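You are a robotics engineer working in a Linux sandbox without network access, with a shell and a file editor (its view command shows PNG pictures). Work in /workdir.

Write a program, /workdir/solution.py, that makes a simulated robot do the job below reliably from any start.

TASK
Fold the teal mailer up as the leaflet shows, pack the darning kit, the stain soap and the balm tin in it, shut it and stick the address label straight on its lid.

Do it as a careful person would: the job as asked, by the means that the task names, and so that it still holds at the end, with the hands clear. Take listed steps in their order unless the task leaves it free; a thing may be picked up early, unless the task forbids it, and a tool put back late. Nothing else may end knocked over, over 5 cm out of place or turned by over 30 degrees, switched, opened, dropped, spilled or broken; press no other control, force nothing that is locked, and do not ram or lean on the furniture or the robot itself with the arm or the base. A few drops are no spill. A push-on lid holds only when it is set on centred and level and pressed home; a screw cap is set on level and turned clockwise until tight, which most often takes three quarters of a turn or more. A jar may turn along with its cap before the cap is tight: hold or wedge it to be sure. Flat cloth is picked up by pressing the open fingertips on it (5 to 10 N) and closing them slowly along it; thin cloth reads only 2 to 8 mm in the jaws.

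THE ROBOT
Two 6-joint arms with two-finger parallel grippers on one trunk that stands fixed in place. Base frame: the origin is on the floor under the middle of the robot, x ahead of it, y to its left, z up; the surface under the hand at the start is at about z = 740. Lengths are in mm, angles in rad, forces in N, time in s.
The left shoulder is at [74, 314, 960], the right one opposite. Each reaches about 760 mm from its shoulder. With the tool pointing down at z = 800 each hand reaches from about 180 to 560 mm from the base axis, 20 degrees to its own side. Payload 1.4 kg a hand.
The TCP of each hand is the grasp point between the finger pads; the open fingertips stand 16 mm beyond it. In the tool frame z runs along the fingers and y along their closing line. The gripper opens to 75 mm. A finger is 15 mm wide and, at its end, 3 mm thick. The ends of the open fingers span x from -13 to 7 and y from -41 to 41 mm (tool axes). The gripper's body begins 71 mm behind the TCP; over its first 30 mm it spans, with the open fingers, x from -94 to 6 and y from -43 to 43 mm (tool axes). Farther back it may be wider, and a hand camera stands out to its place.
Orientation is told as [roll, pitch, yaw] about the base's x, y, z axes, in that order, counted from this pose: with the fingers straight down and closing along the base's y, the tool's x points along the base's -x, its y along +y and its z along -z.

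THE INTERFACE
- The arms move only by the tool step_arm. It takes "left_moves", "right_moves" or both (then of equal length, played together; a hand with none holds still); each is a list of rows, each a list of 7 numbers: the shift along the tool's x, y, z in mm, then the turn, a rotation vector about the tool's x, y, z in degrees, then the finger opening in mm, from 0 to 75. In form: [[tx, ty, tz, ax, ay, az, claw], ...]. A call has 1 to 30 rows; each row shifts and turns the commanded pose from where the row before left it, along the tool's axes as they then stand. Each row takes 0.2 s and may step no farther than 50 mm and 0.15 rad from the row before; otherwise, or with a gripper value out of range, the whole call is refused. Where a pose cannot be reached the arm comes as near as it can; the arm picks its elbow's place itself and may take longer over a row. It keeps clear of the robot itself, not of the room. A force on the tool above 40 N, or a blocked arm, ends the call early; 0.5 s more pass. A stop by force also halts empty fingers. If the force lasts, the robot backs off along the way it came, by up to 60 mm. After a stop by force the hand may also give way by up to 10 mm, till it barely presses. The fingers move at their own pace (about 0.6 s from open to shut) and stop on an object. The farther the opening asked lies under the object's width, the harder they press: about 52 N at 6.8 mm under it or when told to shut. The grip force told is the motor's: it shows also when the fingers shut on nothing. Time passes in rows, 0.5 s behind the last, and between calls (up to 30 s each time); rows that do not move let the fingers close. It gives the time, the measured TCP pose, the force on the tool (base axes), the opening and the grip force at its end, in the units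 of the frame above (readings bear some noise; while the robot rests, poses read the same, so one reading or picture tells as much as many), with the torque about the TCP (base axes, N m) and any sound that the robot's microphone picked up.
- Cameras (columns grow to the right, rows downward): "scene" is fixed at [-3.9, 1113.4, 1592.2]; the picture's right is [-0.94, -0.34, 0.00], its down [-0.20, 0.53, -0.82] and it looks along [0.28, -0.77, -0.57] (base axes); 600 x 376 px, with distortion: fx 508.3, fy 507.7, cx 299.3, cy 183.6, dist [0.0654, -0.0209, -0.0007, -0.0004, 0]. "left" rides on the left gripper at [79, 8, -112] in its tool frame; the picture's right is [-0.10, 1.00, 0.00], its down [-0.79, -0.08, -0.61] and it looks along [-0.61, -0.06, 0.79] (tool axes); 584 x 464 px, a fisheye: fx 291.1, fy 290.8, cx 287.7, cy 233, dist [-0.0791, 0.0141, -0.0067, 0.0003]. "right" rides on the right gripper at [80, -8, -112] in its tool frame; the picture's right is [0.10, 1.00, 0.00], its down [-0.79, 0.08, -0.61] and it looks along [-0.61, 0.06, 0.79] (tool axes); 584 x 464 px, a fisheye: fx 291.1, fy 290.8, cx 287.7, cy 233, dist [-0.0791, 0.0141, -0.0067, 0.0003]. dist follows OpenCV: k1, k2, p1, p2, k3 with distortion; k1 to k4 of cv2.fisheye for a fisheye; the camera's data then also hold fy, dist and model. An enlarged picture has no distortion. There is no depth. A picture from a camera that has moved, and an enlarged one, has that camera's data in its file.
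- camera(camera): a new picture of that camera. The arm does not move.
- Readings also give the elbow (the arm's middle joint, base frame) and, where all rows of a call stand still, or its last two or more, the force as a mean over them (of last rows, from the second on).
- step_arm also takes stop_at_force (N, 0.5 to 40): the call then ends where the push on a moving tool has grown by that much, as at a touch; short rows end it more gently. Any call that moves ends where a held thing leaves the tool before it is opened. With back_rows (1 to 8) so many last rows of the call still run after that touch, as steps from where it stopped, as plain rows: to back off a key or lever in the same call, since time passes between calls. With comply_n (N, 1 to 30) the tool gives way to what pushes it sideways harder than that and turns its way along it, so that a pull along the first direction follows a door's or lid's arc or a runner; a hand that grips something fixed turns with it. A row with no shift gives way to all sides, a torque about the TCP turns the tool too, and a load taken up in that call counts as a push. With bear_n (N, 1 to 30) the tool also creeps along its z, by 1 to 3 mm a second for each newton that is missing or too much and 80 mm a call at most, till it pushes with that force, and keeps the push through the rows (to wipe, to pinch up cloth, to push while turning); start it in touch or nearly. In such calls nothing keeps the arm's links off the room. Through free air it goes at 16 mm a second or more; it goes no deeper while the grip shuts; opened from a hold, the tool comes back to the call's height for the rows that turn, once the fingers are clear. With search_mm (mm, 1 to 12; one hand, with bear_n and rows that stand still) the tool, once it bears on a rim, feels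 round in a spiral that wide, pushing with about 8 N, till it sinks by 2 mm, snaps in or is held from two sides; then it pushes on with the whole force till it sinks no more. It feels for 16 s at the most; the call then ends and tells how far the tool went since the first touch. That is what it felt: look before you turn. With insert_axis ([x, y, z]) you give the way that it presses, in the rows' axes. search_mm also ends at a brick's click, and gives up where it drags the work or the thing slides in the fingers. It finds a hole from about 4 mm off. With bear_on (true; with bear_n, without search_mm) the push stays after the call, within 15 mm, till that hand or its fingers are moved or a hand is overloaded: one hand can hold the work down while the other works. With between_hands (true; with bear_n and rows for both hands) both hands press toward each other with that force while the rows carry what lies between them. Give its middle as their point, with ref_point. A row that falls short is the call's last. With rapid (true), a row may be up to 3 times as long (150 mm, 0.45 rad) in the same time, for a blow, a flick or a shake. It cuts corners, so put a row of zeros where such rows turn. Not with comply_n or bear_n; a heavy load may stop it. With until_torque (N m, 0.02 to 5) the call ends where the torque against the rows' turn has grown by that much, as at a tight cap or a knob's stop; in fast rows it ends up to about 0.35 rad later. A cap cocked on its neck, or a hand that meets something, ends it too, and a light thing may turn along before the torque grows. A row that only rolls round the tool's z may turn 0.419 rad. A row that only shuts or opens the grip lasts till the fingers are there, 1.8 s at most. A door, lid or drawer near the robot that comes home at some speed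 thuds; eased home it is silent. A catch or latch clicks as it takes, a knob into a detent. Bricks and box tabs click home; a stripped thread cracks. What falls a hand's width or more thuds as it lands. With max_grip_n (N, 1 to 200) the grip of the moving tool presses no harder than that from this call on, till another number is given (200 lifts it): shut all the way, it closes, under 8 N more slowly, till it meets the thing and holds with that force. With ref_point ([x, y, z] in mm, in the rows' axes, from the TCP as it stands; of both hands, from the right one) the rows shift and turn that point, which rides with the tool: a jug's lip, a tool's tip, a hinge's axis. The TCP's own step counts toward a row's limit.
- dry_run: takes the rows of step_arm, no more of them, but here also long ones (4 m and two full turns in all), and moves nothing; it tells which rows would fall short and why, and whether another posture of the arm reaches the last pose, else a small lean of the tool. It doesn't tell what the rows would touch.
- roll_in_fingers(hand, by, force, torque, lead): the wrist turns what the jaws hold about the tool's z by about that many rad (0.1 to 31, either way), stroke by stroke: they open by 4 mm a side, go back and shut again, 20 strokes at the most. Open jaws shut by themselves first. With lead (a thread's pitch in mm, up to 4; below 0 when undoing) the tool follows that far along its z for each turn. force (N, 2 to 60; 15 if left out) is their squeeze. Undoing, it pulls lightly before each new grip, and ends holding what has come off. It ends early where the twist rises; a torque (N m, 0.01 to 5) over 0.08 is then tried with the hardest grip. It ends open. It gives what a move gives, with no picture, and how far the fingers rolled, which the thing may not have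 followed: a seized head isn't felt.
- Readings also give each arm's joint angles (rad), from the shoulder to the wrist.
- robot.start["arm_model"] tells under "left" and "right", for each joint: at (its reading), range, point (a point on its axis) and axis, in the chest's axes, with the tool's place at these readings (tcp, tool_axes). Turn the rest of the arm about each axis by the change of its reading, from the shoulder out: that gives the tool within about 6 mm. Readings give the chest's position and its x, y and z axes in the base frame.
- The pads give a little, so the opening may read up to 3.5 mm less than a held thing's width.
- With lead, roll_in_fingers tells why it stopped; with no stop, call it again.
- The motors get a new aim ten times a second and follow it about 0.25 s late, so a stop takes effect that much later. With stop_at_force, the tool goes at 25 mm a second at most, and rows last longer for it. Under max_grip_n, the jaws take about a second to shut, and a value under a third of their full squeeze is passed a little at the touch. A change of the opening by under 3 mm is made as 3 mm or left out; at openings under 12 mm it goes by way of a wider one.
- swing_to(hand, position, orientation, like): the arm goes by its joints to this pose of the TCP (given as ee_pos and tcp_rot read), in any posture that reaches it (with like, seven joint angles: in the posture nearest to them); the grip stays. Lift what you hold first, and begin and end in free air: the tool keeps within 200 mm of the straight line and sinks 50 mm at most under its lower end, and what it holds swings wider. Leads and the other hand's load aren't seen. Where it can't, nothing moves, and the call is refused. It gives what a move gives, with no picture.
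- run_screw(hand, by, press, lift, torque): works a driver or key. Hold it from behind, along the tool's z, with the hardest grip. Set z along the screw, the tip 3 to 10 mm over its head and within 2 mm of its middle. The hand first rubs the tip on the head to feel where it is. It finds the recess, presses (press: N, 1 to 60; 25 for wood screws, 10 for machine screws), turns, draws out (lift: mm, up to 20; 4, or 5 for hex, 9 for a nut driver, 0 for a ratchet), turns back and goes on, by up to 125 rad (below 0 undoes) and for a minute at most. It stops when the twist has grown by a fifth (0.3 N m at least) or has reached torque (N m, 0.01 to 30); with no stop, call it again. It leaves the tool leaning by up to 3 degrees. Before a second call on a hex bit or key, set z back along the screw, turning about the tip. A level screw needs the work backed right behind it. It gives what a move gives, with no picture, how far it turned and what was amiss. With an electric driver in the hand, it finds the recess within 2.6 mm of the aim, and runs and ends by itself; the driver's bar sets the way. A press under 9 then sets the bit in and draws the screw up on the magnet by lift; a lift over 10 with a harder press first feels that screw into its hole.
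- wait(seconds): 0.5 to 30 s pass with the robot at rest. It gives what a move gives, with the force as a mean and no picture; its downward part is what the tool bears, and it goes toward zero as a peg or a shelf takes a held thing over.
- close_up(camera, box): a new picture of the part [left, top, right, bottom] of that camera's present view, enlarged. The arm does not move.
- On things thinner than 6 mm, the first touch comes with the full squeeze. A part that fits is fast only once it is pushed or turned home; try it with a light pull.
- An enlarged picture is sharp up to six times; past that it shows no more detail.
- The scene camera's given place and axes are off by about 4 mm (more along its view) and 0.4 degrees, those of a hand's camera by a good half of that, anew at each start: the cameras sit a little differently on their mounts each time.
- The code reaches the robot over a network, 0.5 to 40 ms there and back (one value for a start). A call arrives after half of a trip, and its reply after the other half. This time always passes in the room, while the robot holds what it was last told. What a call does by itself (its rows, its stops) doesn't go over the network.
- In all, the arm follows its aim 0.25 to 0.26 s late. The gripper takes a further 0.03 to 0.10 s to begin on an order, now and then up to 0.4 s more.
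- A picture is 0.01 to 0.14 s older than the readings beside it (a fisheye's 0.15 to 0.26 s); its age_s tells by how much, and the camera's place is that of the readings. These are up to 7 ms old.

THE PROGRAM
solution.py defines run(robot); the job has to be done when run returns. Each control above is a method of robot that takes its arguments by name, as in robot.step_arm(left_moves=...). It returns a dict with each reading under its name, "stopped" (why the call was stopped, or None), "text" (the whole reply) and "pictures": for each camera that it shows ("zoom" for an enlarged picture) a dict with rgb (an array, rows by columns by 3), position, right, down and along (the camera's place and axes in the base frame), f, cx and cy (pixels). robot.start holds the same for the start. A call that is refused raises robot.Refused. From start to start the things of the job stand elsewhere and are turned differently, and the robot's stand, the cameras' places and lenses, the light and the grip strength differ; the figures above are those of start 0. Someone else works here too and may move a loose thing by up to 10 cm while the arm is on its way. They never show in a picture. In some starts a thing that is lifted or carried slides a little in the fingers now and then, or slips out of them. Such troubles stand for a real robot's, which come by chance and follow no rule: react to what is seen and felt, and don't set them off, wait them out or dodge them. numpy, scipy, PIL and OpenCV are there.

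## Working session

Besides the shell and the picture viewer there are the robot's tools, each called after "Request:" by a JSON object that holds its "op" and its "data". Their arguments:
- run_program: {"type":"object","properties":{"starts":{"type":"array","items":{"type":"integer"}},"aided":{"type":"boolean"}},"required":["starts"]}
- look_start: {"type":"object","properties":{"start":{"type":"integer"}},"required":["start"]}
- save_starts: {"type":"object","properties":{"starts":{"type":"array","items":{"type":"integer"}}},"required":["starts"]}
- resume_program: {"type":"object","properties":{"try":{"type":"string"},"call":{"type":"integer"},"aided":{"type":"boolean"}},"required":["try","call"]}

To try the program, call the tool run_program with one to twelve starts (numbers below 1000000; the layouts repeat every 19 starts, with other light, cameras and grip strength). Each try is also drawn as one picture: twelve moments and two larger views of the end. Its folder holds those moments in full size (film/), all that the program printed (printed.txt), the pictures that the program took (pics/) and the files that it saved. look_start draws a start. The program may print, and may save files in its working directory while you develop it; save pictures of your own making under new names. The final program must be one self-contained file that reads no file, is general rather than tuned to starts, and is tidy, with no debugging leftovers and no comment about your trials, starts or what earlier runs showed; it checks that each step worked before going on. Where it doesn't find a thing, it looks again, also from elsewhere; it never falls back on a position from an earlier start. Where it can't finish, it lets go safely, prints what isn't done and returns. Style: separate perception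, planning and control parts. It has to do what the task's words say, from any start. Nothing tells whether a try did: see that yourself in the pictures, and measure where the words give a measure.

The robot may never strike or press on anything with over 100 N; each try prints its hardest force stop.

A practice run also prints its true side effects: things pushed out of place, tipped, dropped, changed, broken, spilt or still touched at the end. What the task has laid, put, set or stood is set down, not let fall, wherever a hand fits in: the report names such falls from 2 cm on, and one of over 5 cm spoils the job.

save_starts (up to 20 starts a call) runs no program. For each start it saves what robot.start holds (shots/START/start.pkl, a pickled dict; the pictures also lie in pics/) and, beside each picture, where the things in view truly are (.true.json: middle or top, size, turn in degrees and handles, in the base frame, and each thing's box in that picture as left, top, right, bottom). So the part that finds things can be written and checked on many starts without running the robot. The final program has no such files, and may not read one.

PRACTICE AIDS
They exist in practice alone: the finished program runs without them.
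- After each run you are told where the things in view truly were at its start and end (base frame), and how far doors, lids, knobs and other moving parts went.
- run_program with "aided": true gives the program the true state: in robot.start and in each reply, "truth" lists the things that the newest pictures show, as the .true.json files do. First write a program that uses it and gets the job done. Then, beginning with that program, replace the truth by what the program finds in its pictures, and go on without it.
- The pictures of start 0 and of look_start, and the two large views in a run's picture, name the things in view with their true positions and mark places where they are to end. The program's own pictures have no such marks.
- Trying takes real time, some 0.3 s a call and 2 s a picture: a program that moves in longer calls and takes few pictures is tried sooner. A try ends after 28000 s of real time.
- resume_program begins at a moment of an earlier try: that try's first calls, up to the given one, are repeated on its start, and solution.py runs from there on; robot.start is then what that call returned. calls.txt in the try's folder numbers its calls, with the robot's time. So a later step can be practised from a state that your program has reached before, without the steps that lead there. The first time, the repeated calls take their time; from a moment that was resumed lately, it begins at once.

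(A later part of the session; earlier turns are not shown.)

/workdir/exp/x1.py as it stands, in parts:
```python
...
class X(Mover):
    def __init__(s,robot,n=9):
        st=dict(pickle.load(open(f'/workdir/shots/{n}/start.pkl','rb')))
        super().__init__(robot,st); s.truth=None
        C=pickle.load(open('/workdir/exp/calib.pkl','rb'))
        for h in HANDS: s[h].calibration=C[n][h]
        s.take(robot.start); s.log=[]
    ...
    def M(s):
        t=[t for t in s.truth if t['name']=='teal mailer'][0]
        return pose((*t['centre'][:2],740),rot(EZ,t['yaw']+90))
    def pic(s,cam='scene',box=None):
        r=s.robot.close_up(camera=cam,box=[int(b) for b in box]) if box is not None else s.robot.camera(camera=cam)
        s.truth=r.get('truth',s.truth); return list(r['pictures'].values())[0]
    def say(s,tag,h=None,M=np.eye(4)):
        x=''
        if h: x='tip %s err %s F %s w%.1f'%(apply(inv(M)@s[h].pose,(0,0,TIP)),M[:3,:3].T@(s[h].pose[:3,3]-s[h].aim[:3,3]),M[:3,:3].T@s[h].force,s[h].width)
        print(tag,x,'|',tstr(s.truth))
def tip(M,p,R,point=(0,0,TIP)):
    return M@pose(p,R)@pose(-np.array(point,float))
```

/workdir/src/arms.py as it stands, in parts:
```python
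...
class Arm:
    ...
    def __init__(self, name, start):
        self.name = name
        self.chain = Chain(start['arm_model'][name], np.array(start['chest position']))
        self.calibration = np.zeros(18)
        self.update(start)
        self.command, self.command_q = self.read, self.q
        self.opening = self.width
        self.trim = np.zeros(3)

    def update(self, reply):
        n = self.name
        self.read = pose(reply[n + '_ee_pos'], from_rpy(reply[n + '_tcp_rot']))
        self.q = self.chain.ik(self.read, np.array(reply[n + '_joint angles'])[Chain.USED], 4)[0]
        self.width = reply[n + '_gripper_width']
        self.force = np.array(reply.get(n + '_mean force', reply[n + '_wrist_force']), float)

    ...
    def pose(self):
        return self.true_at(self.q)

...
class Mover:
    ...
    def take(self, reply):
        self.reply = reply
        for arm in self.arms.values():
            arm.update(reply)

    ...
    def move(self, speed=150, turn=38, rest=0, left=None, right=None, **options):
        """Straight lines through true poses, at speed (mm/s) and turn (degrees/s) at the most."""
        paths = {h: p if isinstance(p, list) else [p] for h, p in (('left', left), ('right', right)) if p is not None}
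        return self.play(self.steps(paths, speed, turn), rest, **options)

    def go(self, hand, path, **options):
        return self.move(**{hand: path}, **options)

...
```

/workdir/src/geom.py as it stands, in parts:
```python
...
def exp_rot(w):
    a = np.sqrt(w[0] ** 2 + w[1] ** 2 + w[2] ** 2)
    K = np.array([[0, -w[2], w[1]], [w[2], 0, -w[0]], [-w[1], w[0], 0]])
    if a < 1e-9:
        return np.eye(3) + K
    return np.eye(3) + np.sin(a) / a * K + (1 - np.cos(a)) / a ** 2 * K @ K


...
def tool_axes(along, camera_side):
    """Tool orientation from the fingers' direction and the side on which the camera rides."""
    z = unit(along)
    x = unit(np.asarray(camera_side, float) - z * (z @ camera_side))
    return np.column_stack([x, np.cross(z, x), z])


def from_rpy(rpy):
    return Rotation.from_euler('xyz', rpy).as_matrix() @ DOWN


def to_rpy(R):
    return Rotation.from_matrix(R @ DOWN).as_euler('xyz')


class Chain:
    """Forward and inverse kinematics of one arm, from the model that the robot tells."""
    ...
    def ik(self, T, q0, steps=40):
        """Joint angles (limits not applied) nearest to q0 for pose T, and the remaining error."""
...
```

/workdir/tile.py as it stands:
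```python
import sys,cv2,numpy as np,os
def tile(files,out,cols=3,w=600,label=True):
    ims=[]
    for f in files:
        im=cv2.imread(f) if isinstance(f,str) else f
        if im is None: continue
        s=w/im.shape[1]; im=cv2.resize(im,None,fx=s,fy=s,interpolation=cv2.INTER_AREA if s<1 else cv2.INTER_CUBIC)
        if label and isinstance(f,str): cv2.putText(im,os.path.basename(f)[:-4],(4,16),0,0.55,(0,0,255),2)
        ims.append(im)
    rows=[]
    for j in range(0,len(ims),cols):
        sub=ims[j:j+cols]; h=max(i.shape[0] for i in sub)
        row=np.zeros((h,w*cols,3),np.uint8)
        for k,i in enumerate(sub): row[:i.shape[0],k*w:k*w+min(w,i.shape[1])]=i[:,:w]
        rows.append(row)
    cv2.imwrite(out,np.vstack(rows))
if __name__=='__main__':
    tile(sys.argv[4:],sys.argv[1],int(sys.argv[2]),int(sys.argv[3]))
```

Request:
{"op": "run_program", "data": {"starts": [9], "aided": true}}

```text
start 9: the program ran to its end; ended at 47 s after 32 calls; force stops 0; side effects: care parcel is still touched; picture: runs/008_start9/film.png
truly, at the start (base frame, mm): teal mailer middle [436.0, 37.0, 741.0], turned -104.0 degrees; darning kit middle [434.0, 381.0, 748.0], turned -53.0 degrees; teal mailer inside top [440.0, 36.0, 743.0], turned -104.0 degrees; stain soap middle [655.0, 276.0, 748.0], turned -172.0 degrees; balm tin middle [629.0, 367.0, 748.0], turned 85.0 degrees; address label middle [432.0, -355.0, 815.0], turned -90.0 degrees; teal mailer left front ear middle [373.0, 185.0, 741.0], turned to -0.0 degrees (shut 90.0, open 0.0); label feeder middle [470.0, -354.0, 777.0], turned -90.0 degrees; teal mailer left wall top middle [478.0, 207.0, 741.0], turned to 0.0 degrees (shut 90.0, open 0.0); teal mailer left inner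 wall middle [486.0, 243.0, 741.0], turned to 0.0 degrees (shut 90.0, open 0.0); teal mailer left outer wall middle [469.0, 171.0, 741.0], turned to 0.0 degrees (shut 90.0, open 0.0); teal mailer front wall middle [341.0, 60.0, 741.0], turned to 0.0 degrees (shut 90.0, open 0.0); teal mailer right inner wall middle [385.0, -168.0, 741.0], turned to 0.0 degrees (shut 90.0, open 0.0); teal mailer left back ear middle [560.0, 139.0, 741.0], turned to 0.0 degrees (shut 90.0, open 0.0); teal mailer right wall top middle [394.0, -133.0, 741.0], turned to 0.0 degrees (shut 90.0, open 0.0); teal mailer right front ear middle [311.0, -65.0, 741.0], turned to -0.0 degrees (shut 90.0, open 0.0)
truly, at the end (base frame, mm): teal mailer middle [436.0, 37.0, 741.0], turned -104.0 degrees; darning kit middle [434.0, 381.0, 748.0], turned -53.0 degrees; teal mailer inside top [440.0, 36.0, 743.0], turned -104.0 degrees; stain soap middle [655.0, 276.0, 748.0], turned -172.0 degrees; balm tin middle [629.0, 367.0, 748.0], turned 85.0 degrees; address label middle [432.0, -355.0, 815.0], turned -90.0 degrees; teal mailer left outer wall middle [469.0, 171.0, 741.0], turned to -0.0 degrees (shut 90.0, open 0.0); teal mailer back wall middle [531.0, 14.0, 741.0], turned to -0.0 degrees (shut 90.0, open 0.0); teal mailer front wall middle [341.0, 60.0, 742.0], turned to 0.0 degrees (shut 90.0, open 0.0); teal mailer left back ear middle [560.0, 139.0, 742.0], turned to 0.0 degrees (shut 90.0, open 0.0); teal mailer left front ear middle [373.0, 185.0, 742.0], turned to -0.0 degrees (shut 90.0, open 0.0); teal mailer left wall top middle [478.0, 207.0, 741.0], turned to -0.0 degrees (shut 90.0, open 0.0); teal mailer right inner wall middle [385.0, -169.0, 741.0], turned to 0.0 degrees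 (shut 90.0, open 0.0); teal mailer right wall top middle [394.0, -133.0, 741.0], turned to -0.0 degrees (shut 90.0, open 0.0); teal mailer left inner wall middle [486.0, 243.0, 741.0], turned to 0.0 degrees (shut 90.0, open 0.0); teal mailer right outer wall middle [403.0, -97.0, 741.0], turned to -0.0 degrees (shut 90.0, open 0.0)
truly, parts that move: teal mailer left front ear turns from 90 (shut) to 0 (open) degrees: -0 at the start, -0 to -0 on the way, -0 at the end; teal mailer left wall top turns from 90 (shut) to 0 (open) degrees: 0 at the start, 0 to 0 on the way, -0 at the end; teal mailer left inner wall turns from 90 (shut) to 0 (open) degrees: 0 at the start, 0 to 0 on the way, 0 at the end; teal mailer left outer wall turns from 90 (shut) to 0 (open) degrees: 0 at the start, 0 to 0 on the way, -0 at the end; teal mailer front wall turns from 90 (shut) to 0 (open) degrees: 0 at the start, 0 to 0 on the way, 0 at the end; teal mailer right inner wall turns from 90 (shut) to 0 (open) degrees: 0 at the start, 0 to 0 on the way, 0 at the end; teal mailer left back ear turns from 90 (shut) to 0 (open) degrees: 0 at the start, 0 to 0 on the way, 0 at the end; teal mailer right wall top turns from 90 (shut) to 0 (open) degrees: 0 at the start, 0 to 0 on the way, -0 at the end
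F=0 lbe=0 lfe=-0 lo=-0 lt=0 rfe=-0 ri=0 ro=-0 rt=0
-250 tip [  -0.5 -254.7   -1. ] err [-0.5 -4.7 -0. ] F [-1.7 -3.1  3.7] w0.0 | [436.0, 37.0, 741.0] -14 t0 B=-0 F=0 lbe=0 lfe=0 lo=0 lt=-0 rfe=0 ri=0 ro=0 rt=-0
-247 tip [  -0.5 -254.5   -1. ] err [-0.6 -7.4  0.1] F [ 0.  -3.3  3.3] w0.0 | [436.0, 37.0, 741.0] -14 t0 B=-0 F=0 lbe=0 lfe=0 lo=0 lt=-0 rfe=0 ri=0 ro=-0 rt=-0
-244 tip [  -0.6 -251.2   -0.9] err [-0.7 -7.   0.2] F [-0.8 -2.9  3.5] w0.0 | [436.0, 37.0, 741.0] -14 t0 B=-0 F=0 lbe=0 lfe=0 lo=0 lt=-0 rfe=0 ri=-0 ro=0 rt=-0
-241 tip [  -1.2 -247.8   -1. ] err [-1.3 -6.5  0. ] F [-2.  -2.8  3.1] w0.0 | [436.0, 37.0, 741.0] -14 t0 B=-0 F=0 lbe=0 lfe=0 lo=0 lt=-0 rfe=0 ri=-0 ro=0 rt=-0
2 tip [  -1.7 -246.1   -0.4] err [-1.8 -5.  -4.2] F [-0.6 -1.1 -0.5] w0.0 | [436.0, 37.0, 741.0] -14 t0 B=-0 F=0 lbe=0 lfe=0 lo=0 lt=-0 rfe=0 ri=-0 ro=0 rt=-0
5 tip [  -1.8 -244.3    4.2] err [-1.8 -3.6 -6.8] F [ 0.5  0.2 -1.4] w0.0 | [436.0, 37.0, 741.0] -14 t0 B=-0 F=0 lbe=0 lfe=-0 lo=0 lt=-0 rfe=0 ri=-0 ro=0 rt=-0
10 tip [  -2.6 -243.2   16. ] err [-2.7 -4.1 -7. ] F [ 0.3 -0.3 -1.2] w0.0 | [436.0, 37.0, 741.0] -14 t0 B=-0 F=0 lbe=0 lfe=-0 lo=0 lt=-0 rfe=-0 ri=-0 ro=0 rt=-0
20 tip [  -2.  -236.6   39.2] err [-2.1 -3.7 -7. ] F [-0.2 -0.2 -1.5] w0.0 | [436.0, 37.0, 741.0] -14 t0 B=-0 F=0 lbe=0 lfe=-0 lo=-0 lt=0 rfe=-0 ri=0 ro=-0 rt=-0
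30 tip [  -1.3 -225.4   61.1] err [-1.2 -2.8 -6.8] F [ 0.5 -0.  -1.3] w0.0 | [436.0, 37.0, 741.0] -14 t0 B=-0 F=0 lbe=0 lfe=0 lo=0 lt=-0 rfe=0 ri=0 ro=0 rt=-0
pic  | [436.0, 37.0, 741.0] -14 t0 B=-0 F=0 lbe=0 lfe=0 lo=0 lt=-0 rfe=0 ri=0 ro=0 rt=-0
40 tip [  -1.8 -204.5   75.7] err [-1.7 -1.8 -6.8] F [-0.9 -0.6 -0.6] w0.0 | [436.0, 37.0, 741.0] -14 t0 B=-0 F=0 lbe=0 lfe=0 lo=-0 lt=-0 rfe=0 ri=0 ro=-0 rt=-0
50 tip [  -2.7 -189.    92.6] err [-2.7 -2.4 -5.9] F [-0.5 -0.7 -1.1] w0.0 | [436.0, 37.0, 741.0] -14 t0 B=-0 F=0 lbe=0 lfe=0 lo=-0 lt=0 rfe=-0 ri=0 ro=-0 rt=-0
60 tip [  -1.6 -169.   109.9] err [-1.6 -1.2 -1.7] F [-2.3 -1.7 -0.5] w0.0 | [436.0, 37.0, 741.0] -14 t0 B=-0 F=0 lbe=0 lfe=0 lo=-0 lt=0 rfe=-0 ri=0 ro=-0 rt=-0
pic  | [436.0, 37.0, 741.0] -14 t0 B=-0 F=0 lbe=0 lfe=0 lo=-0 lt=0 rfe=-0 ri=0 ro=-0 rt=-0
rel tip [  -0.4 -269.   105.8] err [-0.4  1.1 -4.2] F [1.8 0.6 0.1] w0.0 | [436.0, 37.0, 741.0] -14 t0 B=-0 F=0 lbe=0 lfe=0 li=-0 lo=0 lt=-0 ri=0 ro=0 rt=-0
pic  | [436.0, 37.0, 741.0] -14 t0 B=-0 F=0 lbe=0 lfe=0 li=-0 lo=0 lt=-0 ri=0 ro=0 rt=-0
10s  | [436.0, 37.0, 741.0] -14 t0 B=-0 F=0 lbe=0 lfe=-0 li=0 lo=-0 lt=-0 ri=0 ro=-0 rt=-0
```

```bash
cd /workdir; d=$(ls -d runs/* | tail -1); cut -c1-200 $d/printed.txt; python3 tile.py v/b.png 2 600 $(ls $d/pics/*zoom.png)
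```

```text
above tip [ 1.8 31.8 18. ] err [1.5 1.8 2.9] F [-0.1  0.1  0.7] w0.0 | [436.0, 37.0, 741.0] -14 t0 B=-0 F=0 lbe=0 lfe=-0 lo=0 lt=0 rbe=0 ri=0 ro=0 rt=0
above tip [   2.  -254.6   17.8] err [1.9 0.4 2.8] F [-0.2 -0.2  1. ] w0.0 | [436.0, 37.0, 741.0] -14 t0 B=-0 F=0 lbe=0 lfe=-0 lo=0 lt=0 rbe=0 ri=0 ro=0 rt=0
8 tip [ 1.7 31.9 10.4] err [1.4 1.9 2.4] F [-0.6  0.   0.8] w0.0 | [436.0, 37.0, 741.0] -14 t0 B=-0 F=0 lbe=0 lfe=-0 lo=0 lt=0 rbe=0 ri=0 ro=0 rt=0
5 tip [ 1.8 31.2  8.1] err [1.5 1.1 3.1] F [0.4 0.  1. ] w0.0 | [436.0, 37.0, 741.0] -14 t0 B=-0 F=0 lbe=0 lfe=-0 lo=0 lt=0 rbe=0 ri=0 ro=0 rt=0
2 tip [ 1.5 31.5  5.1] err [1.2 1.5 3.1] F [-0.9  0.   0.8] w0.0 | [436.0, 37.0, 741.0] -14 t0 B=-0 F=0 lbe=0 lfe=-0 lo=0 lt=0 rbe=0 ri=0 ro=0 rt=0
-1 tip [ 2.1 31.2  3. ] err [1.8 1.2 3.9] F [1.3 0.8 1.6] w0.0 | [436.0, 37.0, 741.0] -14 t0 B=-0 F=0 lbe=0 lfe=-0 lo=-0 lt=0 rbe=-0 ri=0 ro=-0 rt=0
-4 tip [ 2.2 31.4  2.9] err [1.9 1.3 6.8] F [-0.2  0.1  2.5] w0.0 | [436.0, 37.0, 741.0] -14 t0 B=-0 F=0 lbe=0 lfe=-0 lo=-0 lt=0 rbe=-0 ri=0 ro=-0 rt=0
8 tip [  -0.6 -255.6    7.4] err [-0.7 -0.6 -0.6] F [0.2 0.2 1. ] w0.0 | [436.0, 37.0, 741.0] -14 t0 B=-0 F=0 lbe=0 lfe=-0 lo=-0 lt=0 rfe=-0 ri=0 ro=-0 rt=0
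5 tip [  -1.1 -255.5    3.8] err [-1.1 -0.5 -1.2] F [-0.3 -0.5  1. ] w0.0 | [436.0, 37.0, 741.0] -14 t0 B=-0 F=0 lbe=0 lfe=-0 lo=-0 lt=0 rfe=-0 ri=0 ro=-0 rt=0
3 tip [  -1.2 -255.6    1.1] err [-1.3 -0.6 -1.9] F [0.  0.  0.2] w0.0 | [436.0, 37.0, 741.0] -14 t0 B=-0 F=0 lbe=0 lfe=-0 lo=-0 lt=0 rfe=0 ri=0 ro=-0 rt=0
1 tip [  -0.6 -255.2   -0.7] err [-0.7 -0.2 -1.7] F [-0.3  0.1  1.5] w0.0 | [436.0, 37.0, 741.0] -14 t0 B=-0 F=0 lbe=0 lfe=-0 lo=-0 lt=0 rfe=-0 ri=0 ro=-0 rt=0
-1 tip [  -0.4 -255.5   -0.8] err [-0.5 -0.5  0.2] F [-0.4 -0.5  2.2] w0.0 | [436.0, 37.0, 741.0] -14 t0 B=-0 F=0 lbe=0 lfe=-0 lo=-0 lt=0 rfe=-0 ri=0 ro=-0 rt=0
-2 tip [  -0.4 -255.6   -0.8] err [-0.5 -0.6  1.2] F [-1.  -0.7  3.2] w0.0 | [436.0, 37.0, 741.0] -14 t0 B=-0 F=0 lbe=0 lfe=-0 lo=-0 lt=0 rfe=-0 ri=0 ro=-0 rt=0
-250 tip [  -0.5 -254.7   -1. ] err [-0.5 -4.7 -0. ] F [-1.7 -3.1  3.7] w0.0 | [436.0, 37.0, 741.0] -14 t0 B=-0 F=0 lbe=0 lfe=0 lo=0 lt=-0 rfe=0 ri=0 ro=0 rt=-0
-247 tip [  -0.5 -254.5   -1. ] err [-0.6 -7.4  0.1] F [ 0.  -3.3  3.3] w0.0 | [436.0, 37.0, 741.0] -14 t0 B=-0 F=0 lbe=0 lfe=0 lo=0 lt=-0 rfe=0 ri=0 ro=-0 rt=-0
-244 tip [  -0.6 -251.2   -0.9] err [-0.7 -7.   0.2] F [-0.8 -2.9  3.5] w0.0 | [436.0, 37.0, 741.0] -14 t0 B=-0 F=0 lbe=0 lfe=0 lo=0 lt=-0 rfe=0 ri=-0 ro=0 rt=-0
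-241 tip [  -1.2 -247.8   -1. ] err [-1.3 -6.5  0. ] F [-2.  -2.8  3.1] w0.0 | [436.0, 37.0, 741.0] -14 t0 B=-0 F=0 lbe=0 lfe=0 lo=0 lt=-0 rfe=0 ri=-0 ro=0 rt=-0
2 tip [  -1.7 -246.1   -0.4] err [-1.8 -5.  -4.2] F [-0.6 -1.1 -0.5] w0.0 | [436.0, 37.0, 741.0] -14 t0 B=-0 F=0 lbe=0 lfe=0 lo=0 lt=-0 rfe=0 ri=-0 ro=0 rt=-0
5 tip [  -1.8 -244.3    4.2] err [-1.8 -3.6 -6.8] F [ 0.5  0.2 -1.4] w0.0 | [436.0, 37.0, 741.0] -14 t0 B=-0 F=0 lbe=0 lfe=-0 lo=0 lt=-0 rfe=0 ri=-0 ro=0 rt=-0
10 tip [  -2.6 -243.2   16. ] err [-2.7 -4.1 -7. ] F [ 0.3 -0.3 -1.2] w0.0 | [436.0, 37.0, 741.0] -14 t0 B=-0 F=0 lbe=0 lfe=-0 lo=0 lt=-0 rfe=-0 ri=-0 ro=0 rt=-0
20 tip [  -2.  -236.6   39.2] err [-2.1 -3.7 -7. ] F [-0.2 -0.2 -1.5] w0.0 | [436.0, 37.0, 741.0] -14 t0 B=-0 F=0 lbe=0 lfe=-0 lo=-0 lt=0 rfe=-0 ri=0 ro=-0 rt=-0
30 tip [  -1.3 -225.4   61.1] err [-1.2 -2.8 -6.8] F [ 0.5 -0.  -1.3] w0.0 | [436.0, 37.0, 741.0] -14 t0 B=-0 F=0 lbe=0 lfe=0 lo=0 lt=-0 rfe=0 ri=0 ro=0 rt=-0
pic  | [436.0, 37.0, 741.0] -14 t0 B=-0 F=0 lbe=0 lfe=0 lo=0 lt=-0 rfe=0 ri=0 ro=0 rt=-0
40 tip [  -1.8 -204.5   75.7] err [-1.7 -1.8 -6.8] F [-0.9 -0.6 -0.6] w0.0 | [436.0, 37.0, 741.0] -14 t0 B=-0 F=0 lbe=0 lfe=0 lo=-0 lt=-0 rfe=0 ri=0 ro=-0 rt=-0
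50 tip [  -2.7 -189.    92.6] err [-2.7 -2.4 -5.9] F [-0.5 -0.7 -1.1] w0.0 | [436.0, 37.0, 741.0] -14 t0 B=-0 F=0 lbe=0 lfe=0 lo=-0 lt=0 rfe=-0 ri=0 ro=-0 rt=-0
60 tip [  -1.6 -169.   109.9] err [-1.6 -1.2 -1.7] F [-2.3 -1.7 -0.5] w0.0 | [436.0, 37.0, 741.0] -14 t0 B=-0 F=0 lbe=0 lfe=0 lo=-0 lt=0 rfe=-0 ri=0 ro=-0 rt=-0
pic  | [436.0, 37.0, 741.0] -14 t0 B=-0 F=0 lbe=0 lfe=0 lo=-0 lt=0 rfe=-0 ri=0 ro=-0 rt=-0
rel tip [  -0.4 -269.   105.8] err [-0.4  1.1 -4.2] F [1.8 0.6 0.1] w0.0 | [436.0, 37.0, 741.0] -14 t0 B=-0 F=0 lbe=0 lfe=0 li=-0 lo=0 lt=-0 ri=0 ro=0 rt=-0
pic  | [436.0, 37.0, 741.0] -14 t0 B=-0 F=0 lbe=0 lfe=0 li=-0 lo=0 lt=-0 ri=0 ro=0 rt=-0
10s  | [436.0, 37.0, 741.0] -14 t0 B=-0 F=0 lbe=0 lfe=-0 li=0 lo=-0 lt=-0 ri=0 ro=-0 rt=-0
```

View /workdir/v/b.png

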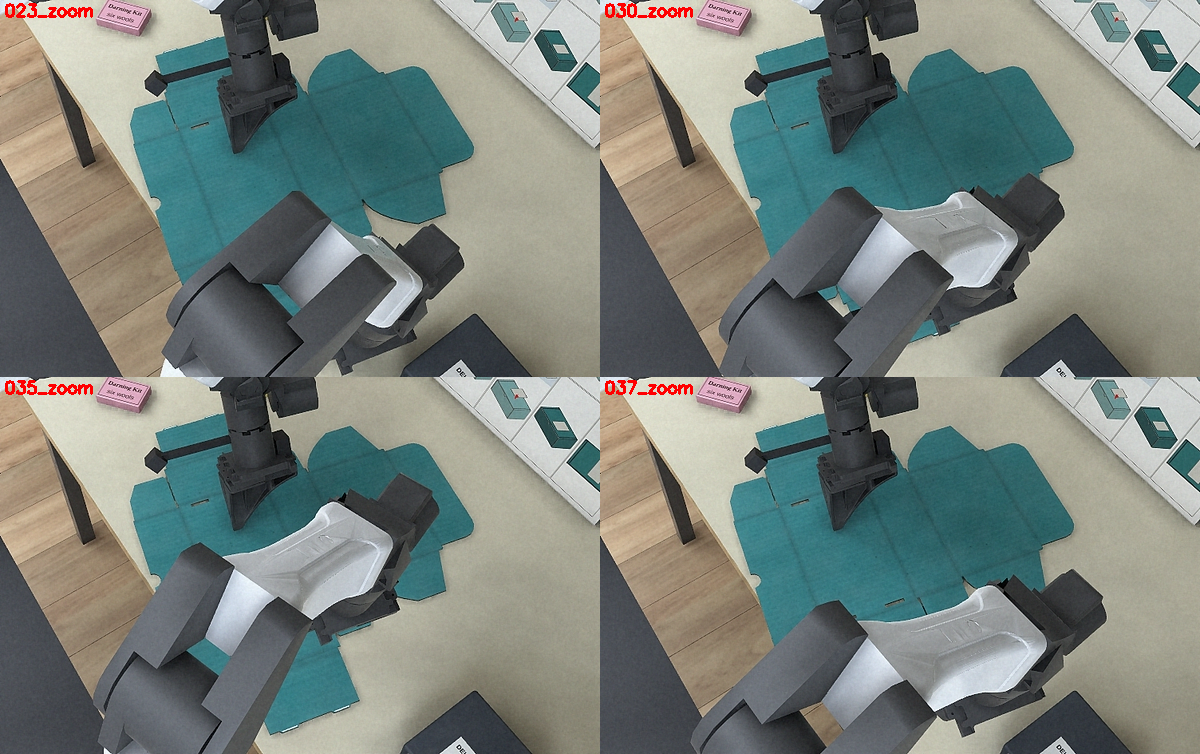

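```bash
cd /workdir; cat >> exp/x1.py <<'E'
import builtins
_f=open('log.txt','w')
def print(*a): builtins.print(*a,file=_f,flush=True)
import arms; arms.print=print
E
cat > last.sh <<'E'
#!/bin/bash
# last.sh [cols width] : log and tiled pictures of the newest run
cd /workdir; d=$(ls -d runs/* | tail -1); echo $d; cut -c1-220 $d/log.txt; python3 tile.py v/b.png ${1:-3} ${2:-500} $(ls $d/pics/*.png | grep -v /000_)
E
chmod +x last.sh
cat > solution.py <<'E'
import sys; sys.path.insert(0,'/workdir/exp')
from x1 import *
def run(robot):
    x=X(robot); M=x.M(); BOX=[200,150,450,376]
    RL=tool_axes((0,.5,-1),(-1,0,0)); RR=tool_axes((0,.5,-1),(-1,0,0))
    RL=tool_axes((0,-.25,-1),(-1,0,0)); 
    x['left'].opening=0; x['right'].opening=0
    x.move(right=tip(M,(0,-30,150),RR),left=tip(M,(0,255,200),RL))
    x.move(right=tip(M,(0,-30,15),RR),left=tip(M,(0,255,15),RL),rest=2)
    x.move(right=tip(M,(0,-30,-15),RR),left=tip(M,(0,255,-3),RL),rest=2,speed=40)
    x.say('hold','right',M); x.say('down','left',M)
    x.pic('scene',BOX)
    for y in (240,230):
        x.go('left',tip(M,(0,y,-3),RL),rest=2,speed=30); x.say(y,'left',M)
    def arc(a,r=127): return tip(M,(0,103+r*np.cos(np.radians(a)),-1+r*np.sin(np.radians(a))),RL)
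    for a in (3,6,10,20,30):
        x.go('left',arc(a),rest=2,speed=30); x.say(a,'left',M)
    x.pic('scene',BOX);x.say('pic')
    x.go('left',tip(M,(0,270,70),RL),rest=3); x.say('rel','left',M)
    x.pic('scene',BOX);x.say('pic')
    x.take(robot.wait(seconds=10)); x.say('10s')
E
```

```text
(no output)
```

Request:
{"op": "run_program", "data": {"starts": [9], "aided": true}}

```text
start 9: the program crashed; ended at 0 s after 0 calls; force stops 0; side effects: none; picture: runs/009_start9/film.png
truly, at the start (base frame, mm): teal mailer middle [436.0, 37.0, 741.0], turned -104.0 degrees; darning kit middle [434.0, 381.0, 748.0], turned -53.0 degrees; teal mailer inside top [440.0, 36.0, 743.0], turned -104.0 degrees; stain soap middle [655.0, 276.0, 748.0], turned -172.0 degrees; balm tin middle [629.0, 367.0, 748.0], turned 85.0 degrees; address label middle [432.0, -355.0, 815.0], turned -90.0 degrees; teal mailer left front ear middle [373.0, 185.0, 741.0], turned to -0.0 degrees (shut 90.0, open 0.0); label feeder middle [470.0, -354.0, 777.0], turned -90.0 degrees; teal mailer left wall top middle [478.0, 207.0, 741.0], turned to 0.0 degrees (shut 90.0, open 0.0); teal mailer left inner wall middle [486.0, 243.0, 741.0], turned to 0.0 degrees (shut 90.0, open 0.0); teal mailer left outer wall middle [469.0, 171.0, 741.0], turned to 0.0 degrees (shut 90.0, open 0.0); teal mailer front wall middle [341.0, 60.0, 741.0], turned to 0.0 degrees (shut 90.0, open 0.0); teal mailer right inner wall middle [385.0, -168.0, 741.0], turned to 0.0 degrees (shut 90.0, open 0.0); teal mailer left back ear middle [560.0, 139.0, 741.0], turned to 0.0 degrees (shut 90.0, open 0.0); teal mailer right wall top middle [394.0, -133.0, 741.0], turned to 0.0 degrees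 (shut 90.0, open 0.0); teal mailer right front ear middle [311.0, -65.0, 741.0], turned to -0.0 degrees (shut 90.0, open 0.0)
truly, at the end (base frame, mm): teal mailer middle [436.0, 37.0, 741.0], turned -104.0 degrees; darning kit middle [434.0, 381.0, 748.0], turned -53.0 degrees; teal mailer inside top [440.0, 36.0, 743.0], turned -104.0 degrees; stain soap middle [655.0, 276.0, 748.0], turned -172.0 degrees; balm tin middle [629.0, 367.0, 748.0], turned 85.0 degrees; address label middle [432.0, -355.0, 815.0], turned -90.0 degrees; teal mailer left front ear middle [373.0, 185.0, 741.0], turned to -0.0 degrees (shut 90.0, open 0.0); label feeder middle [470.0, -354.0, 777.0], turned -90.0 degrees; teal mailer left wall top middle [478.0, 207.0, 741.0], turned to 0.0 degrees (shut 90.0, open 0.0); teal mailer left inner wall middle [486.0, 243.0, 741.0], turned to 0.0 degrees (shut 90.0, open 0.0); teal mailer left outer wall middle [469.0, 171.0, 741.0], turned to 0.0 degrees (shut 90.0, open 0.0); teal mailer front wall middle [341.0, 60.0, 741.0], turned to 0.0 degrees (shut 90.0, open 0.0); teal mailer right inner wall middle [385.0, -168.0, 741.0], turned to 0.0 degrees (shut 90.0, open 0.0); teal mailer left back ear middle [560.0, 139.0, 741.0], turned to 0.0 degrees (shut 90.0, open 0.0); teal mailer right wall top middle [394.0, -133.0, 741.0], turned to 0.0 degrees (shut 90.0, open 0.0); teal mailer right front ear middle [311.0, -65.0, 741.0], turned to -0.0 degrees (shut 90.0, open 0.0)
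truly, parts that move: teal mailer left front ear turns from 90 (shut) to 0 (open) degrees: -0 at the start, -0 to -0 on the way, -0 at the end; teal mailer left wall top turns from 90 (shut) to 0 (open) degrees: 0 at the start, 0 to 0 on the way, 0 at the end; teal mailer left inner wall turns from 90 (shut) to 0 (open) degrees: 0 at the start, 0 to 0 on the way, 0 at the end; teal mailer left outer wall turns from 90 (shut) to 0 (open) degrees: 0 at the start, 0 to 0 on the way, 0 at the end; teal mailer front wall turns from 90 (shut) to 0 (open) degrees: 0 at the start, 0 to 0 on the way, 0 at the end; teal mailer right inner wall turns from 90 (shut) to 0 (open) degrees: 0 at the start, 0 to 0 on the way, 0 at the end; teal mailer left back ear turns from 90 (shut) to 0 (open) degrees: 0 at the start, 0 to 0 on the way, 0 at the end; teal mailer right wall top turns from 90 (shut) to 0 (open) degrees: 0 at the start, 0 to 0 on the way, 0 at the end
Traceback (most recent call last):
  File "solution.py", line 8, in run
    x.move(right=tip(M,(0,-30,150),RR),left=tip(M,(0,255,200),RL))
    ~~~~~~^^^^^^^^^^^^^^^^^^^^^^^^^^^^^^^^^^^^^^^^^^^^^^^^^^^^^^^^
  File "/workdir/src/arms.py", line 132, in move
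    return self.play(self.steps(paths, speed, turn), rest, **options)
                     ~~~~~~~~~~^^^^^^^^^^^^^^^^^^^^
  File "/workdir/src/arms.py", line 103, in steps
    raise Trouble(f'the {h} hand cannot reach {np.round(T[:3, 3])} {np.round(q[h], 2)}')
arms.Trouble: the left hand cannot reach [432. 276. 962.] [ 0.   0.7  1.   1.6  1.4 -0.1]
```

```bash
/workdir/last.sh
```

```text
runs/009_start9Traceback (most recent call last):
  File "/workdir/tile.py", line 18, in <module>
    tile(sys.argv[4:],sys.argv[1],int(sys.argv[2]),int(sys.argv[3]))
    ~~~~^^^^^^^^^^^^^^^^^^^^^^^^^^^^^^^^^^^^^^^^^^^^^^^^^^^^^^^^^^^^
  File "/workdir/tile.py", line 16, in tile
    cv2.imwrite(out,np.vstack(rows))
                    ~~~~~~~~~^^^^^^
    return _nx.concatenate(arrs, 0, dtype=dtype, casting=casting)
           ~~~~~~~~~~~~~~~^^^^^^^^^^^^^^^^^^^^^^^^^^^^^^^^^^^^^^^
ValueError: need at least one array to concatenate
```

View /workdir/v/b.png

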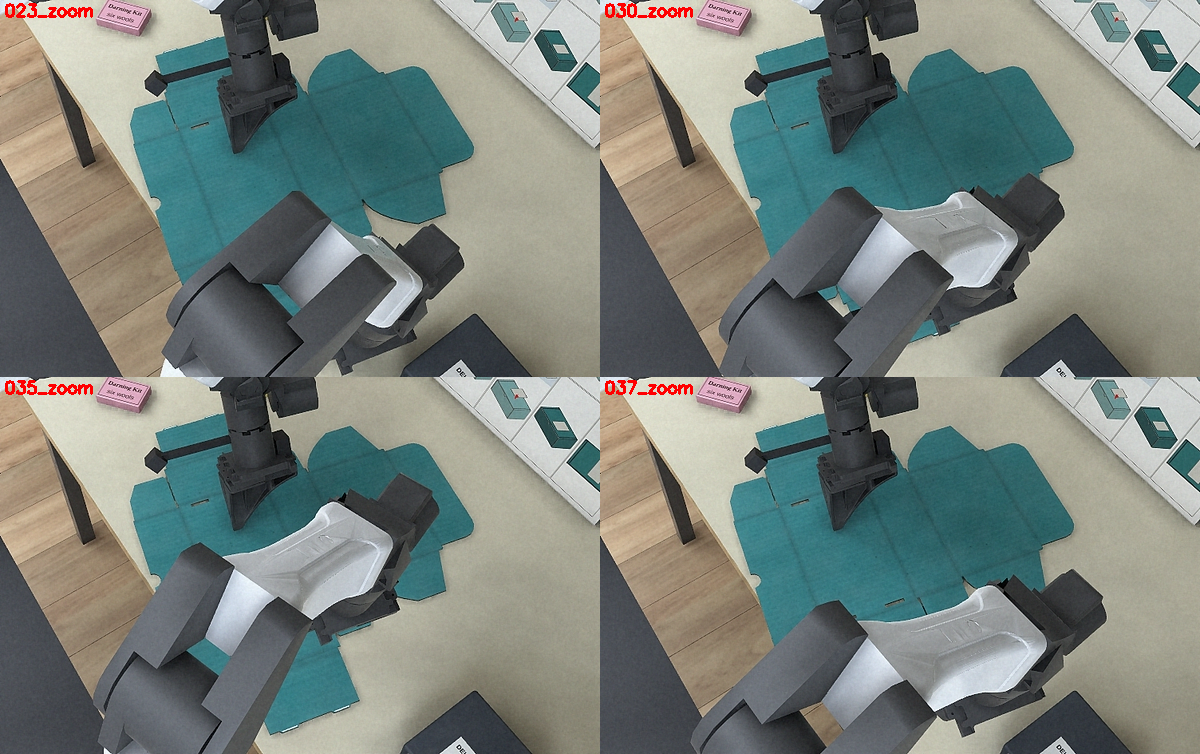

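```bash
cd /workdir; cat > fake.py <<'E'
"""offline kinematic check of solution.py (no physics)"""
import sys,pickle,json,runpy,os,numpy as np
sys.path.insert(0,'/workdir/src')
from geom import *
class Fake:
    def __init__(s,n):
        s.start=pickle.load(open(f'/workdir/shots/{n}/start.pkl','rb')); st=s.start
        st['truth']=json.load(open(f'/workdir/shots/{n}/pics/000_scene.true.json'))['things']
        s.ch={h:Chain(st['arm_model'][h],np.array(st['chest position'])) for h in('left','right')}
        s.r=dict(st); s.T={h:pose(st[h+'_ee_pos'],from_rpy(st[h+'_tcp_rot'])) for h in s.ch}; s.q={h:np.array(st[h+'_joint angles'])[Chain.USED] for h in s.ch}; s.n=0; s.t=0
    def step_arm(s,left_moves=None,right_moves=None,**k):
        s.n+=1; s.t+=.5+.2*len(left_moves or right_moves)
        for h,rows in(('left',left_moves),('right',right_moves)):
            for r in rows or []:
                assert np.linalg.norm(r[:3])<=50 and np.linalg.norm(r[3:6])<=8.59,r
                s.T[h]=s.T[h]@pose(r[:3],exp_rot(np.radians(r[3:6]))); s.q[h]=s.ch[h].ik(s.T[h],s.q[h])[0]; s.r[h+'_gripper_width']=r[6]
            s.r[h+'_ee_pos']=s.T[h][:3,3]; s.r[h+'_tcp_rot']=to_rpy(s.T[h][:3,:3]); s.r[h+'_joint angles']=np.insert(s.q[h],2,0)
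        s.r['time_s']=s.t
        return dict(s.r)
    def wait(s,**k): return dict(s.r)
    def camera(s,camera,**k): s.n+=1; return {'pictures':{camera:s.start['pictures'][camera]}}
    close_up=camera
os.makedirs('/tmp/fake',exist_ok=True); os.chdir('/tmp/fake')
f=Fake(int(sys.argv[1]) if len(sys.argv)>1 else 9)
try: runpy.run_path('/workdir/solution.py')['run'](f); print('ok',f.n,'calls',round(f.t),'s')
except Exception as e:
    import traceback; tb=[t for t in traceback.extract_tb(e.__traceback__) if 'arms.py' not in t.filename][1:]
    print('FAIL',repr(e),[(os.path.basename(t.filename),t.lineno) for t in tb])
E
cat > solution.py <<'E'
import sys; sys.path.insert(0,'/workdir/exp')
from x1 import *
def run(robot):
    x=X(robot); M=x.M(); BOX=[200,100,450,326]
    RR=tool_axes((0,.7,-1),(-1,0,0))
    RL=tool_axes((.4,-.25,-1),(-1,0,0)); 
    x['left'].opening=0; x['right'].opening=0
    x.move(right=tip(M,(0,-60,120),RR),left=tip(M,(0,255,120),RL))
    x.move(right=tip(M,(0,-60,15),RR),left=tip(M,(0,255,15),RL),rest=2)
    x.move(right=tip(M,(0,-60,-15),RR),left=tip(M,(0,255,-1),RL),rest=2,speed=40)
    x.say('hold','right',M); x.say('down','left',M)
    x.pic('scene',BOX)
    for y in (240,230):
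        x.go('left',tip(M,(0,y,-1),RL),rest=2,speed=30); x.say(y,'left',M)
    def arc(a,r=127): return tip(M,(0,103+r*np.cos(np.radians(a)),-1+r*np.sin(np.radians(a))),RL)
    for a in (3,6,10,20,30):
        x.go('left',arc(a),rest=2,speed=30); x.say(a,'left',M)
    x.pic('scene',BOX);x.say('pic')
    x.go('left',tip(M,(0,270,70),RL),rest=3); x.say('rel','left',M)
    x.pic('scene',BOX);x.say('pic')
    x.take(robot.wait(seconds=10)); x.say('10s')
E
python3 fake.py
```

```text
ok 14 calls 18 s
```

Request:
{"op": "run_program", "data": {"starts": [9], "aided": true}}

```text
start 9: the program ran to its end; ended at 29 s after 15 calls; force stops 0; side effects: care parcel is still touched; picture: runs/010_start9/film.png
truly, at the start (base frame, mm): teal mailer middle [436.0, 37.0, 741.0], turned -104.0 degrees; darning kit middle [434.0, 381.0, 748.0], turned -53.0 degrees; teal mailer inside top [440.0, 36.0, 743.0], turned -104.0 degrees; stain soap middle [655.0, 276.0, 748.0], turned -172.0 degrees; balm tin middle [629.0, 367.0, 748.0], turned 85.0 degrees; address label middle [432.0, -355.0, 815.0], turned -90.0 degrees; teal mailer left front ear middle [373.0, 185.0, 741.0], turned to -0.0 degrees (shut 90.0, open 0.0); label feeder middle [470.0, -354.0, 777.0], turned -90.0 degrees; teal mailer left wall top middle [478.0, 207.0, 741.0], turned to 0.0 degrees (shut 90.0, open 0.0); teal mailer left inner wall middle [486.0, 243.0, 741.0], turned to 0.0 degrees (shut 90.0, open 0.0); teal mailer left outer wall middle [469.0, 171.0, 741.0], turned to 0.0 degrees (shut 90.0, open 0.0); teal mailer front wall middle [341.0, 60.0, 741.0], turned to 0.0 degrees (shut 90.0, open 0.0); teal mailer right inner wall middle [385.0, -168.0, 741.0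], turned to 0.0 degrees (shut 90.0, open 0.0); teal mailer left back ear middle [560.0, 139.0, 741.0], turned to 0.0 degrees (shut 90.0, open 0.0); teal mailer right wall top middle [394.0, -133.0, 741.0], turned to 0.0 degrees (shut 90.0, open 0.0); teal mailer right front ear middle [311.0, -65.0, 741.0], turned to -0.0 degrees (shut 90.0, open 0.0)
truly, at the end (base frame, mm): teal mailer middle [438.0, 42.0, 741.0], turned -104.0 degrees; darning kit middle [434.0, 381.0, 748.0], turned -53.0 degrees; teal mailer inside top [442.0, 41.0, 743.0], turned -104.0 degrees; stain soap middle [655.0, 276.0, 748.0], turned -172.0 degrees; balm tin middle [629.0, 367.0, 748.0], turned 85.0 degrees; address label middle [432.0, -355.0, 815.0], turned -90.0 degrees; teal mailer right outer wall middle [405.0, -92.0, 742.0], turned to 0.0 degrees (shut 90.0, open 0.0); teal mailer left inner wall middle [489.0, 247.0, 742.0], turned to 0.0 degrees (shut 90.0, open 0.0); teal mailer right wall top middle [396.0, -128.0, 742.0], turned to -0.0 degrees (shut 90.0, open 0.0); teal mailer right back ear middle [501.0, -107.0, 742.0], turned to 0.0 degrees (shut 90.0, open 0.0); teal mailer right front ear middle [313.0, -60.0, 742.0], turned to 0.0 degrees (shut 90.0, open 0.0); teal mailer back wall middle [533.0, 18.0, 741.0], turned to -0.0 degrees (shut 90.0, open 0.0); teal mailer front wall middle [343.0, 65.0, 742.0], turned to 0.0 degrees (shut 90.0, open 0.0); teal mailer left wall top middle [481.0, 211.0, 742.0], turned to -0.0 degrees (shut 90.0, open 0.0); teal mailer right inner wall middle [387.0, -164.0, 742.0], turned to -0.0 degrees (shut 90.0, open 0.0); teal mailer left outer wall middle [471.0, 175.0, 742.0], turned to 0.1 degrees (shut 90.0, open 0.0)
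truly, parts that move: teal mailer left front ear turns from 90 (shut) to 0 (open) degrees: -0 at the start, -0 to -0 on the way, -0 at the end; teal mailer left wall top turns from 90 (shut) to 0 (open) degrees: 0 at the start, 0 to 7.2 on the way, -0 at the end; teal mailer left inner wall turns from 90 (shut) to 0 (open) degrees: 0 at the start, 0 to 6.6 on the way, 0 at the end; teal mailer left outer wall turns from 90 (shut) to 0 (open) degrees: 0 at the start, 0 to 8.5 on the way, 0.1 at the end; teal mailer front wall turns from 90 (shut) to 0 (open) degrees: 0 at the start, 0 to 0 on the way, 0 at the end; teal mailer right inner wall turns from 90 (shut) to 0 (open) degrees: 0 at the start, 0 to 0 on the way, -0 at the end; teal mailer left back ear turns from 90 (shut) to 0 (open) degrees: 0 at the start, 0 to 0 on the way, 0 at the end; teal mailer right wall top turns from 90 (shut) to 0 (open) degrees: 0 at the start, 0 to 0 on the way, -0 at the end
```

```bash
/workdir/last.sh
```

```text
runs/010_start9
hold tip [  2.1 -54.9   1.8] err [ 2.1  4.7 16.5] F [-1.2 -2.5  6.5] w0.0 | [438.0, 41.0, 741.0] -14 t0 B=-0 F=0 li=-0 lo=0 lt=-0 rbe=0 rfe=0 ri=-0 ro=0 rt=-0
down tip [  1.4 256.1   2.7] err [1.1 1.  3.6] F [ 0.3 -0.   0.9] w0.0 | [438.0, 41.0, 741.0] -14 t0 B=-0 F=0 li=-0 lo=0 lt=-0 rbe=0 rfe=0 ri=-0 ro=0 rt=-0
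240 tip [  2.6 249.7   1.8] err [2.2 9.3 2.8] F [2.1 3.2 1.6] w0.0 | [438.0, 41.0, 741.0] -14 t0 B=-0 F=0 li=-0 lo=0 lt=-0 rbe=0 rfe=0 ri=-0 ro=0 rt=-0
230 tip [  3.  246.8   1.9] err [ 2.6 16.1  2.8] F [1.7 4.2 1.7] w0.0 | [438.0, 42.0, 741.0] -14 t0 B=-0 F=0 li=-0 lo=0 lt=-0 rbe=0 rfe=0 ri=-0 ro=0 rt=-0
3 tip [  3.1 246.7   2.4] err [ 2.7 16.1 -3.3] F [ 0.7  3.6 -1.1] w0.0 | [438.0, 42.0, 741.0] -14 t0 B=-0 F=0 li=0 lo=0.2 lt=-0 rbe=0 rfe=0 ri=-0 ro=0 rt=-0
6 tip [  3.  246.3   9.4] err [ 2.6 16.1 -2.9] F [ 1.9  2.9 -1.1] w0.0 | [438.0, 42.0, 741.0] -14 t0 B=-0 F=0 li=0.6 lo=2.2 lt=0.8 rbe=0 rfe=0 ri=-0 ro=0 rt=-0
10 tip [  3.1 245.7  18. ] err [ 2.7 16.8 -3.1] F [ 0.9  3.3 -1.5] w0.0 | [438.0, 42.0, 741.0] -14 t0 B=-0 F=0 li=2.3 lo=4.1 lt=2.6 rbe=0 rfe=0 ri=-0 ro=0 rt=-0
20 tip [  2.7 240.8  38.8] err [ 2.2 17.6 -3.6] F [ 0.4  3.6 -1.1] w0.0 | [438.0, 42.0, 741.0] -14 t0 B=-0 F=0 li=6.6 lo=8.5 lt=7.2 rbe=0 rfe=0 ri=-0 ro=0 rt=-0
30 tip [ -3.  216.3  57.7] err [-3.1  3.1 -4.8] F [ 0.1  0.5 -1. ] w0.0 | [438.0, 42.0, 741.0] -14 t0 B=-0 F=0 li=0 lo=0.1 lt=-0 rbe=0 rfe=0 ri=-0 ro=0 rt=-0
pic  | [438.0, 42.0, 741.0] -14 t0 B=-0 F=0 li=0 lo=0.1 lt=-0 rbe=0 rfe=0 ri=-0 ro=0 rt=-0
rel tip [ -1.1 269.9  69.8] err [-1.4 -0.3 -0.3] F [-1.4 -0.6  0.3] w0.0 | [438.0, 42.0, 741.0] -14 t0 B=-0 F=0 li=0 lo=0.1 lt=-0 rbe=0 rfe=0 ri=-0 ro=0 rt=-0
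pic  | [438.0, 42.0, 741.0] -14 t0 B=-0 F=0 li=0 lo=0.1 lt=-0 rbe=0 rfe=0 ri=-0 ro=0 rt=-0
10s  | [438.0, 42.0, 741.0] -14 t0 B=-0 F=0 li=0 lo=0.1 lt=-0 rbe=0 rfe=0 ri=-0 ro=0 rt=-0
```

View /workdir/v/b.png

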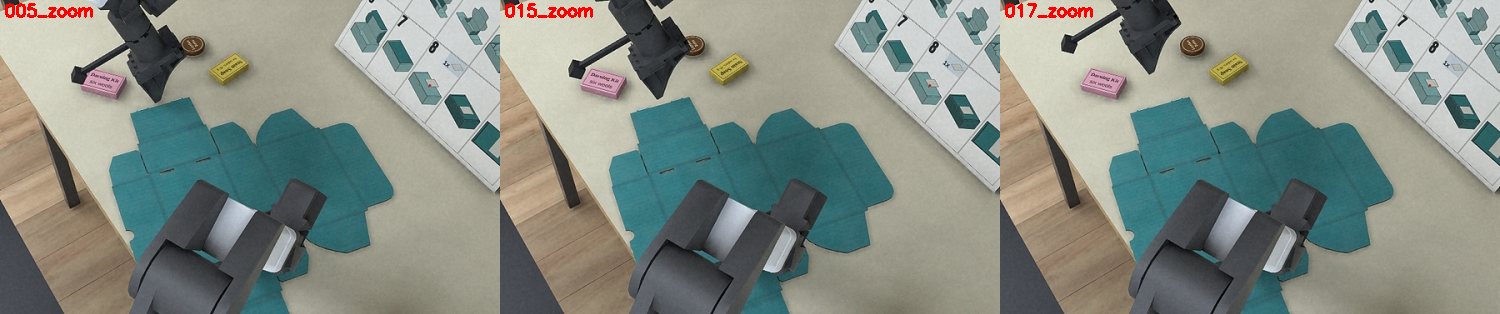

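```bash
cd /workdir
cat > solution.py <<'E'
import sys; sys.path.insert(0,'/workdir/exp')
from x1 import *
def run(robot):
    x=X(robot); M=x.M(); BOX=[180,150,440,376]
    RR=tool_axes((0.2,.5,-1),(-1,0,0)); RL=tool_axes((0.2,-.5,-1),(-1,0,0))
    x['left'].opening=0; x['right'].opening=0
    def both(M,z,**k): x.move(right=tip(M,(20,-90,z),RR),left=tip(M,(20,90,z),RL),**k)
    both(M,120);both(M,15,rest=1);both(M,-12,rest=1,speed=40)
    G=pose((380,0,740)); both(G,-12,speed=60,turn=15,rest=2); x.say('drag','left',G);x.say('drag','right',G)
    both(G,40)
    M=x.M()
    RL=tool_axes((0,-.8,-1),(0,1,0))
    RR=tool_axes((.4,0,-1),(0,-1,0))
    x.move(left=tip(M,(30,60,40),RL),right=tip(M,(-100,-90,60),RR))
    x.move(left=tip(M,(30,60,15),RL),right=tip(M,(-155,-60,30),RR))
    x.move(left=tip(M,(30,60,-15),RL),right=tip(M,(-150,-60,-25),RR),speed=60,rest=1)
    x.say('hold','left',M); x.pic('scene',BOX)
    def arc(a,r=45): return tip(M,(-64-r*np.cos(np.radians(a))-4*np.sin(np.radians(a)),-60,r*np.sin(np.radians(a))-4*np.cos(np.radians(a))),RR)
    x.go('right',tip(M,(-132,-60,-12),RR),speed=50)
    x.go('right',tip(M,(-120,-60,10),RR),speed=50,rest=1); x.say('up','right',M)
    for a in (30,45,60,90,110,130,150):
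        x.go('right',[arc(b) for b in range(30,a+1,15)]+[arc(a)],rest=2,speed=80); x.say(a,'right',M)
        if a in(90,150): x.pic('scene',BOX)
        x.go('right',[arc(b) for b in range(a,19,-15)]+[tip(M,(-122,-60,5),RR)],rest=2,speed=80); x.say('  rel','right',M)
    x.pic('scene',BOX)
    x.take(robot.wait(seconds=10)); x.say('10s')
    x.take(robot.wait(seconds=30)); x.say('30s')
E
python3 fake.py
```

```text
ok 28 calls 50 s
```

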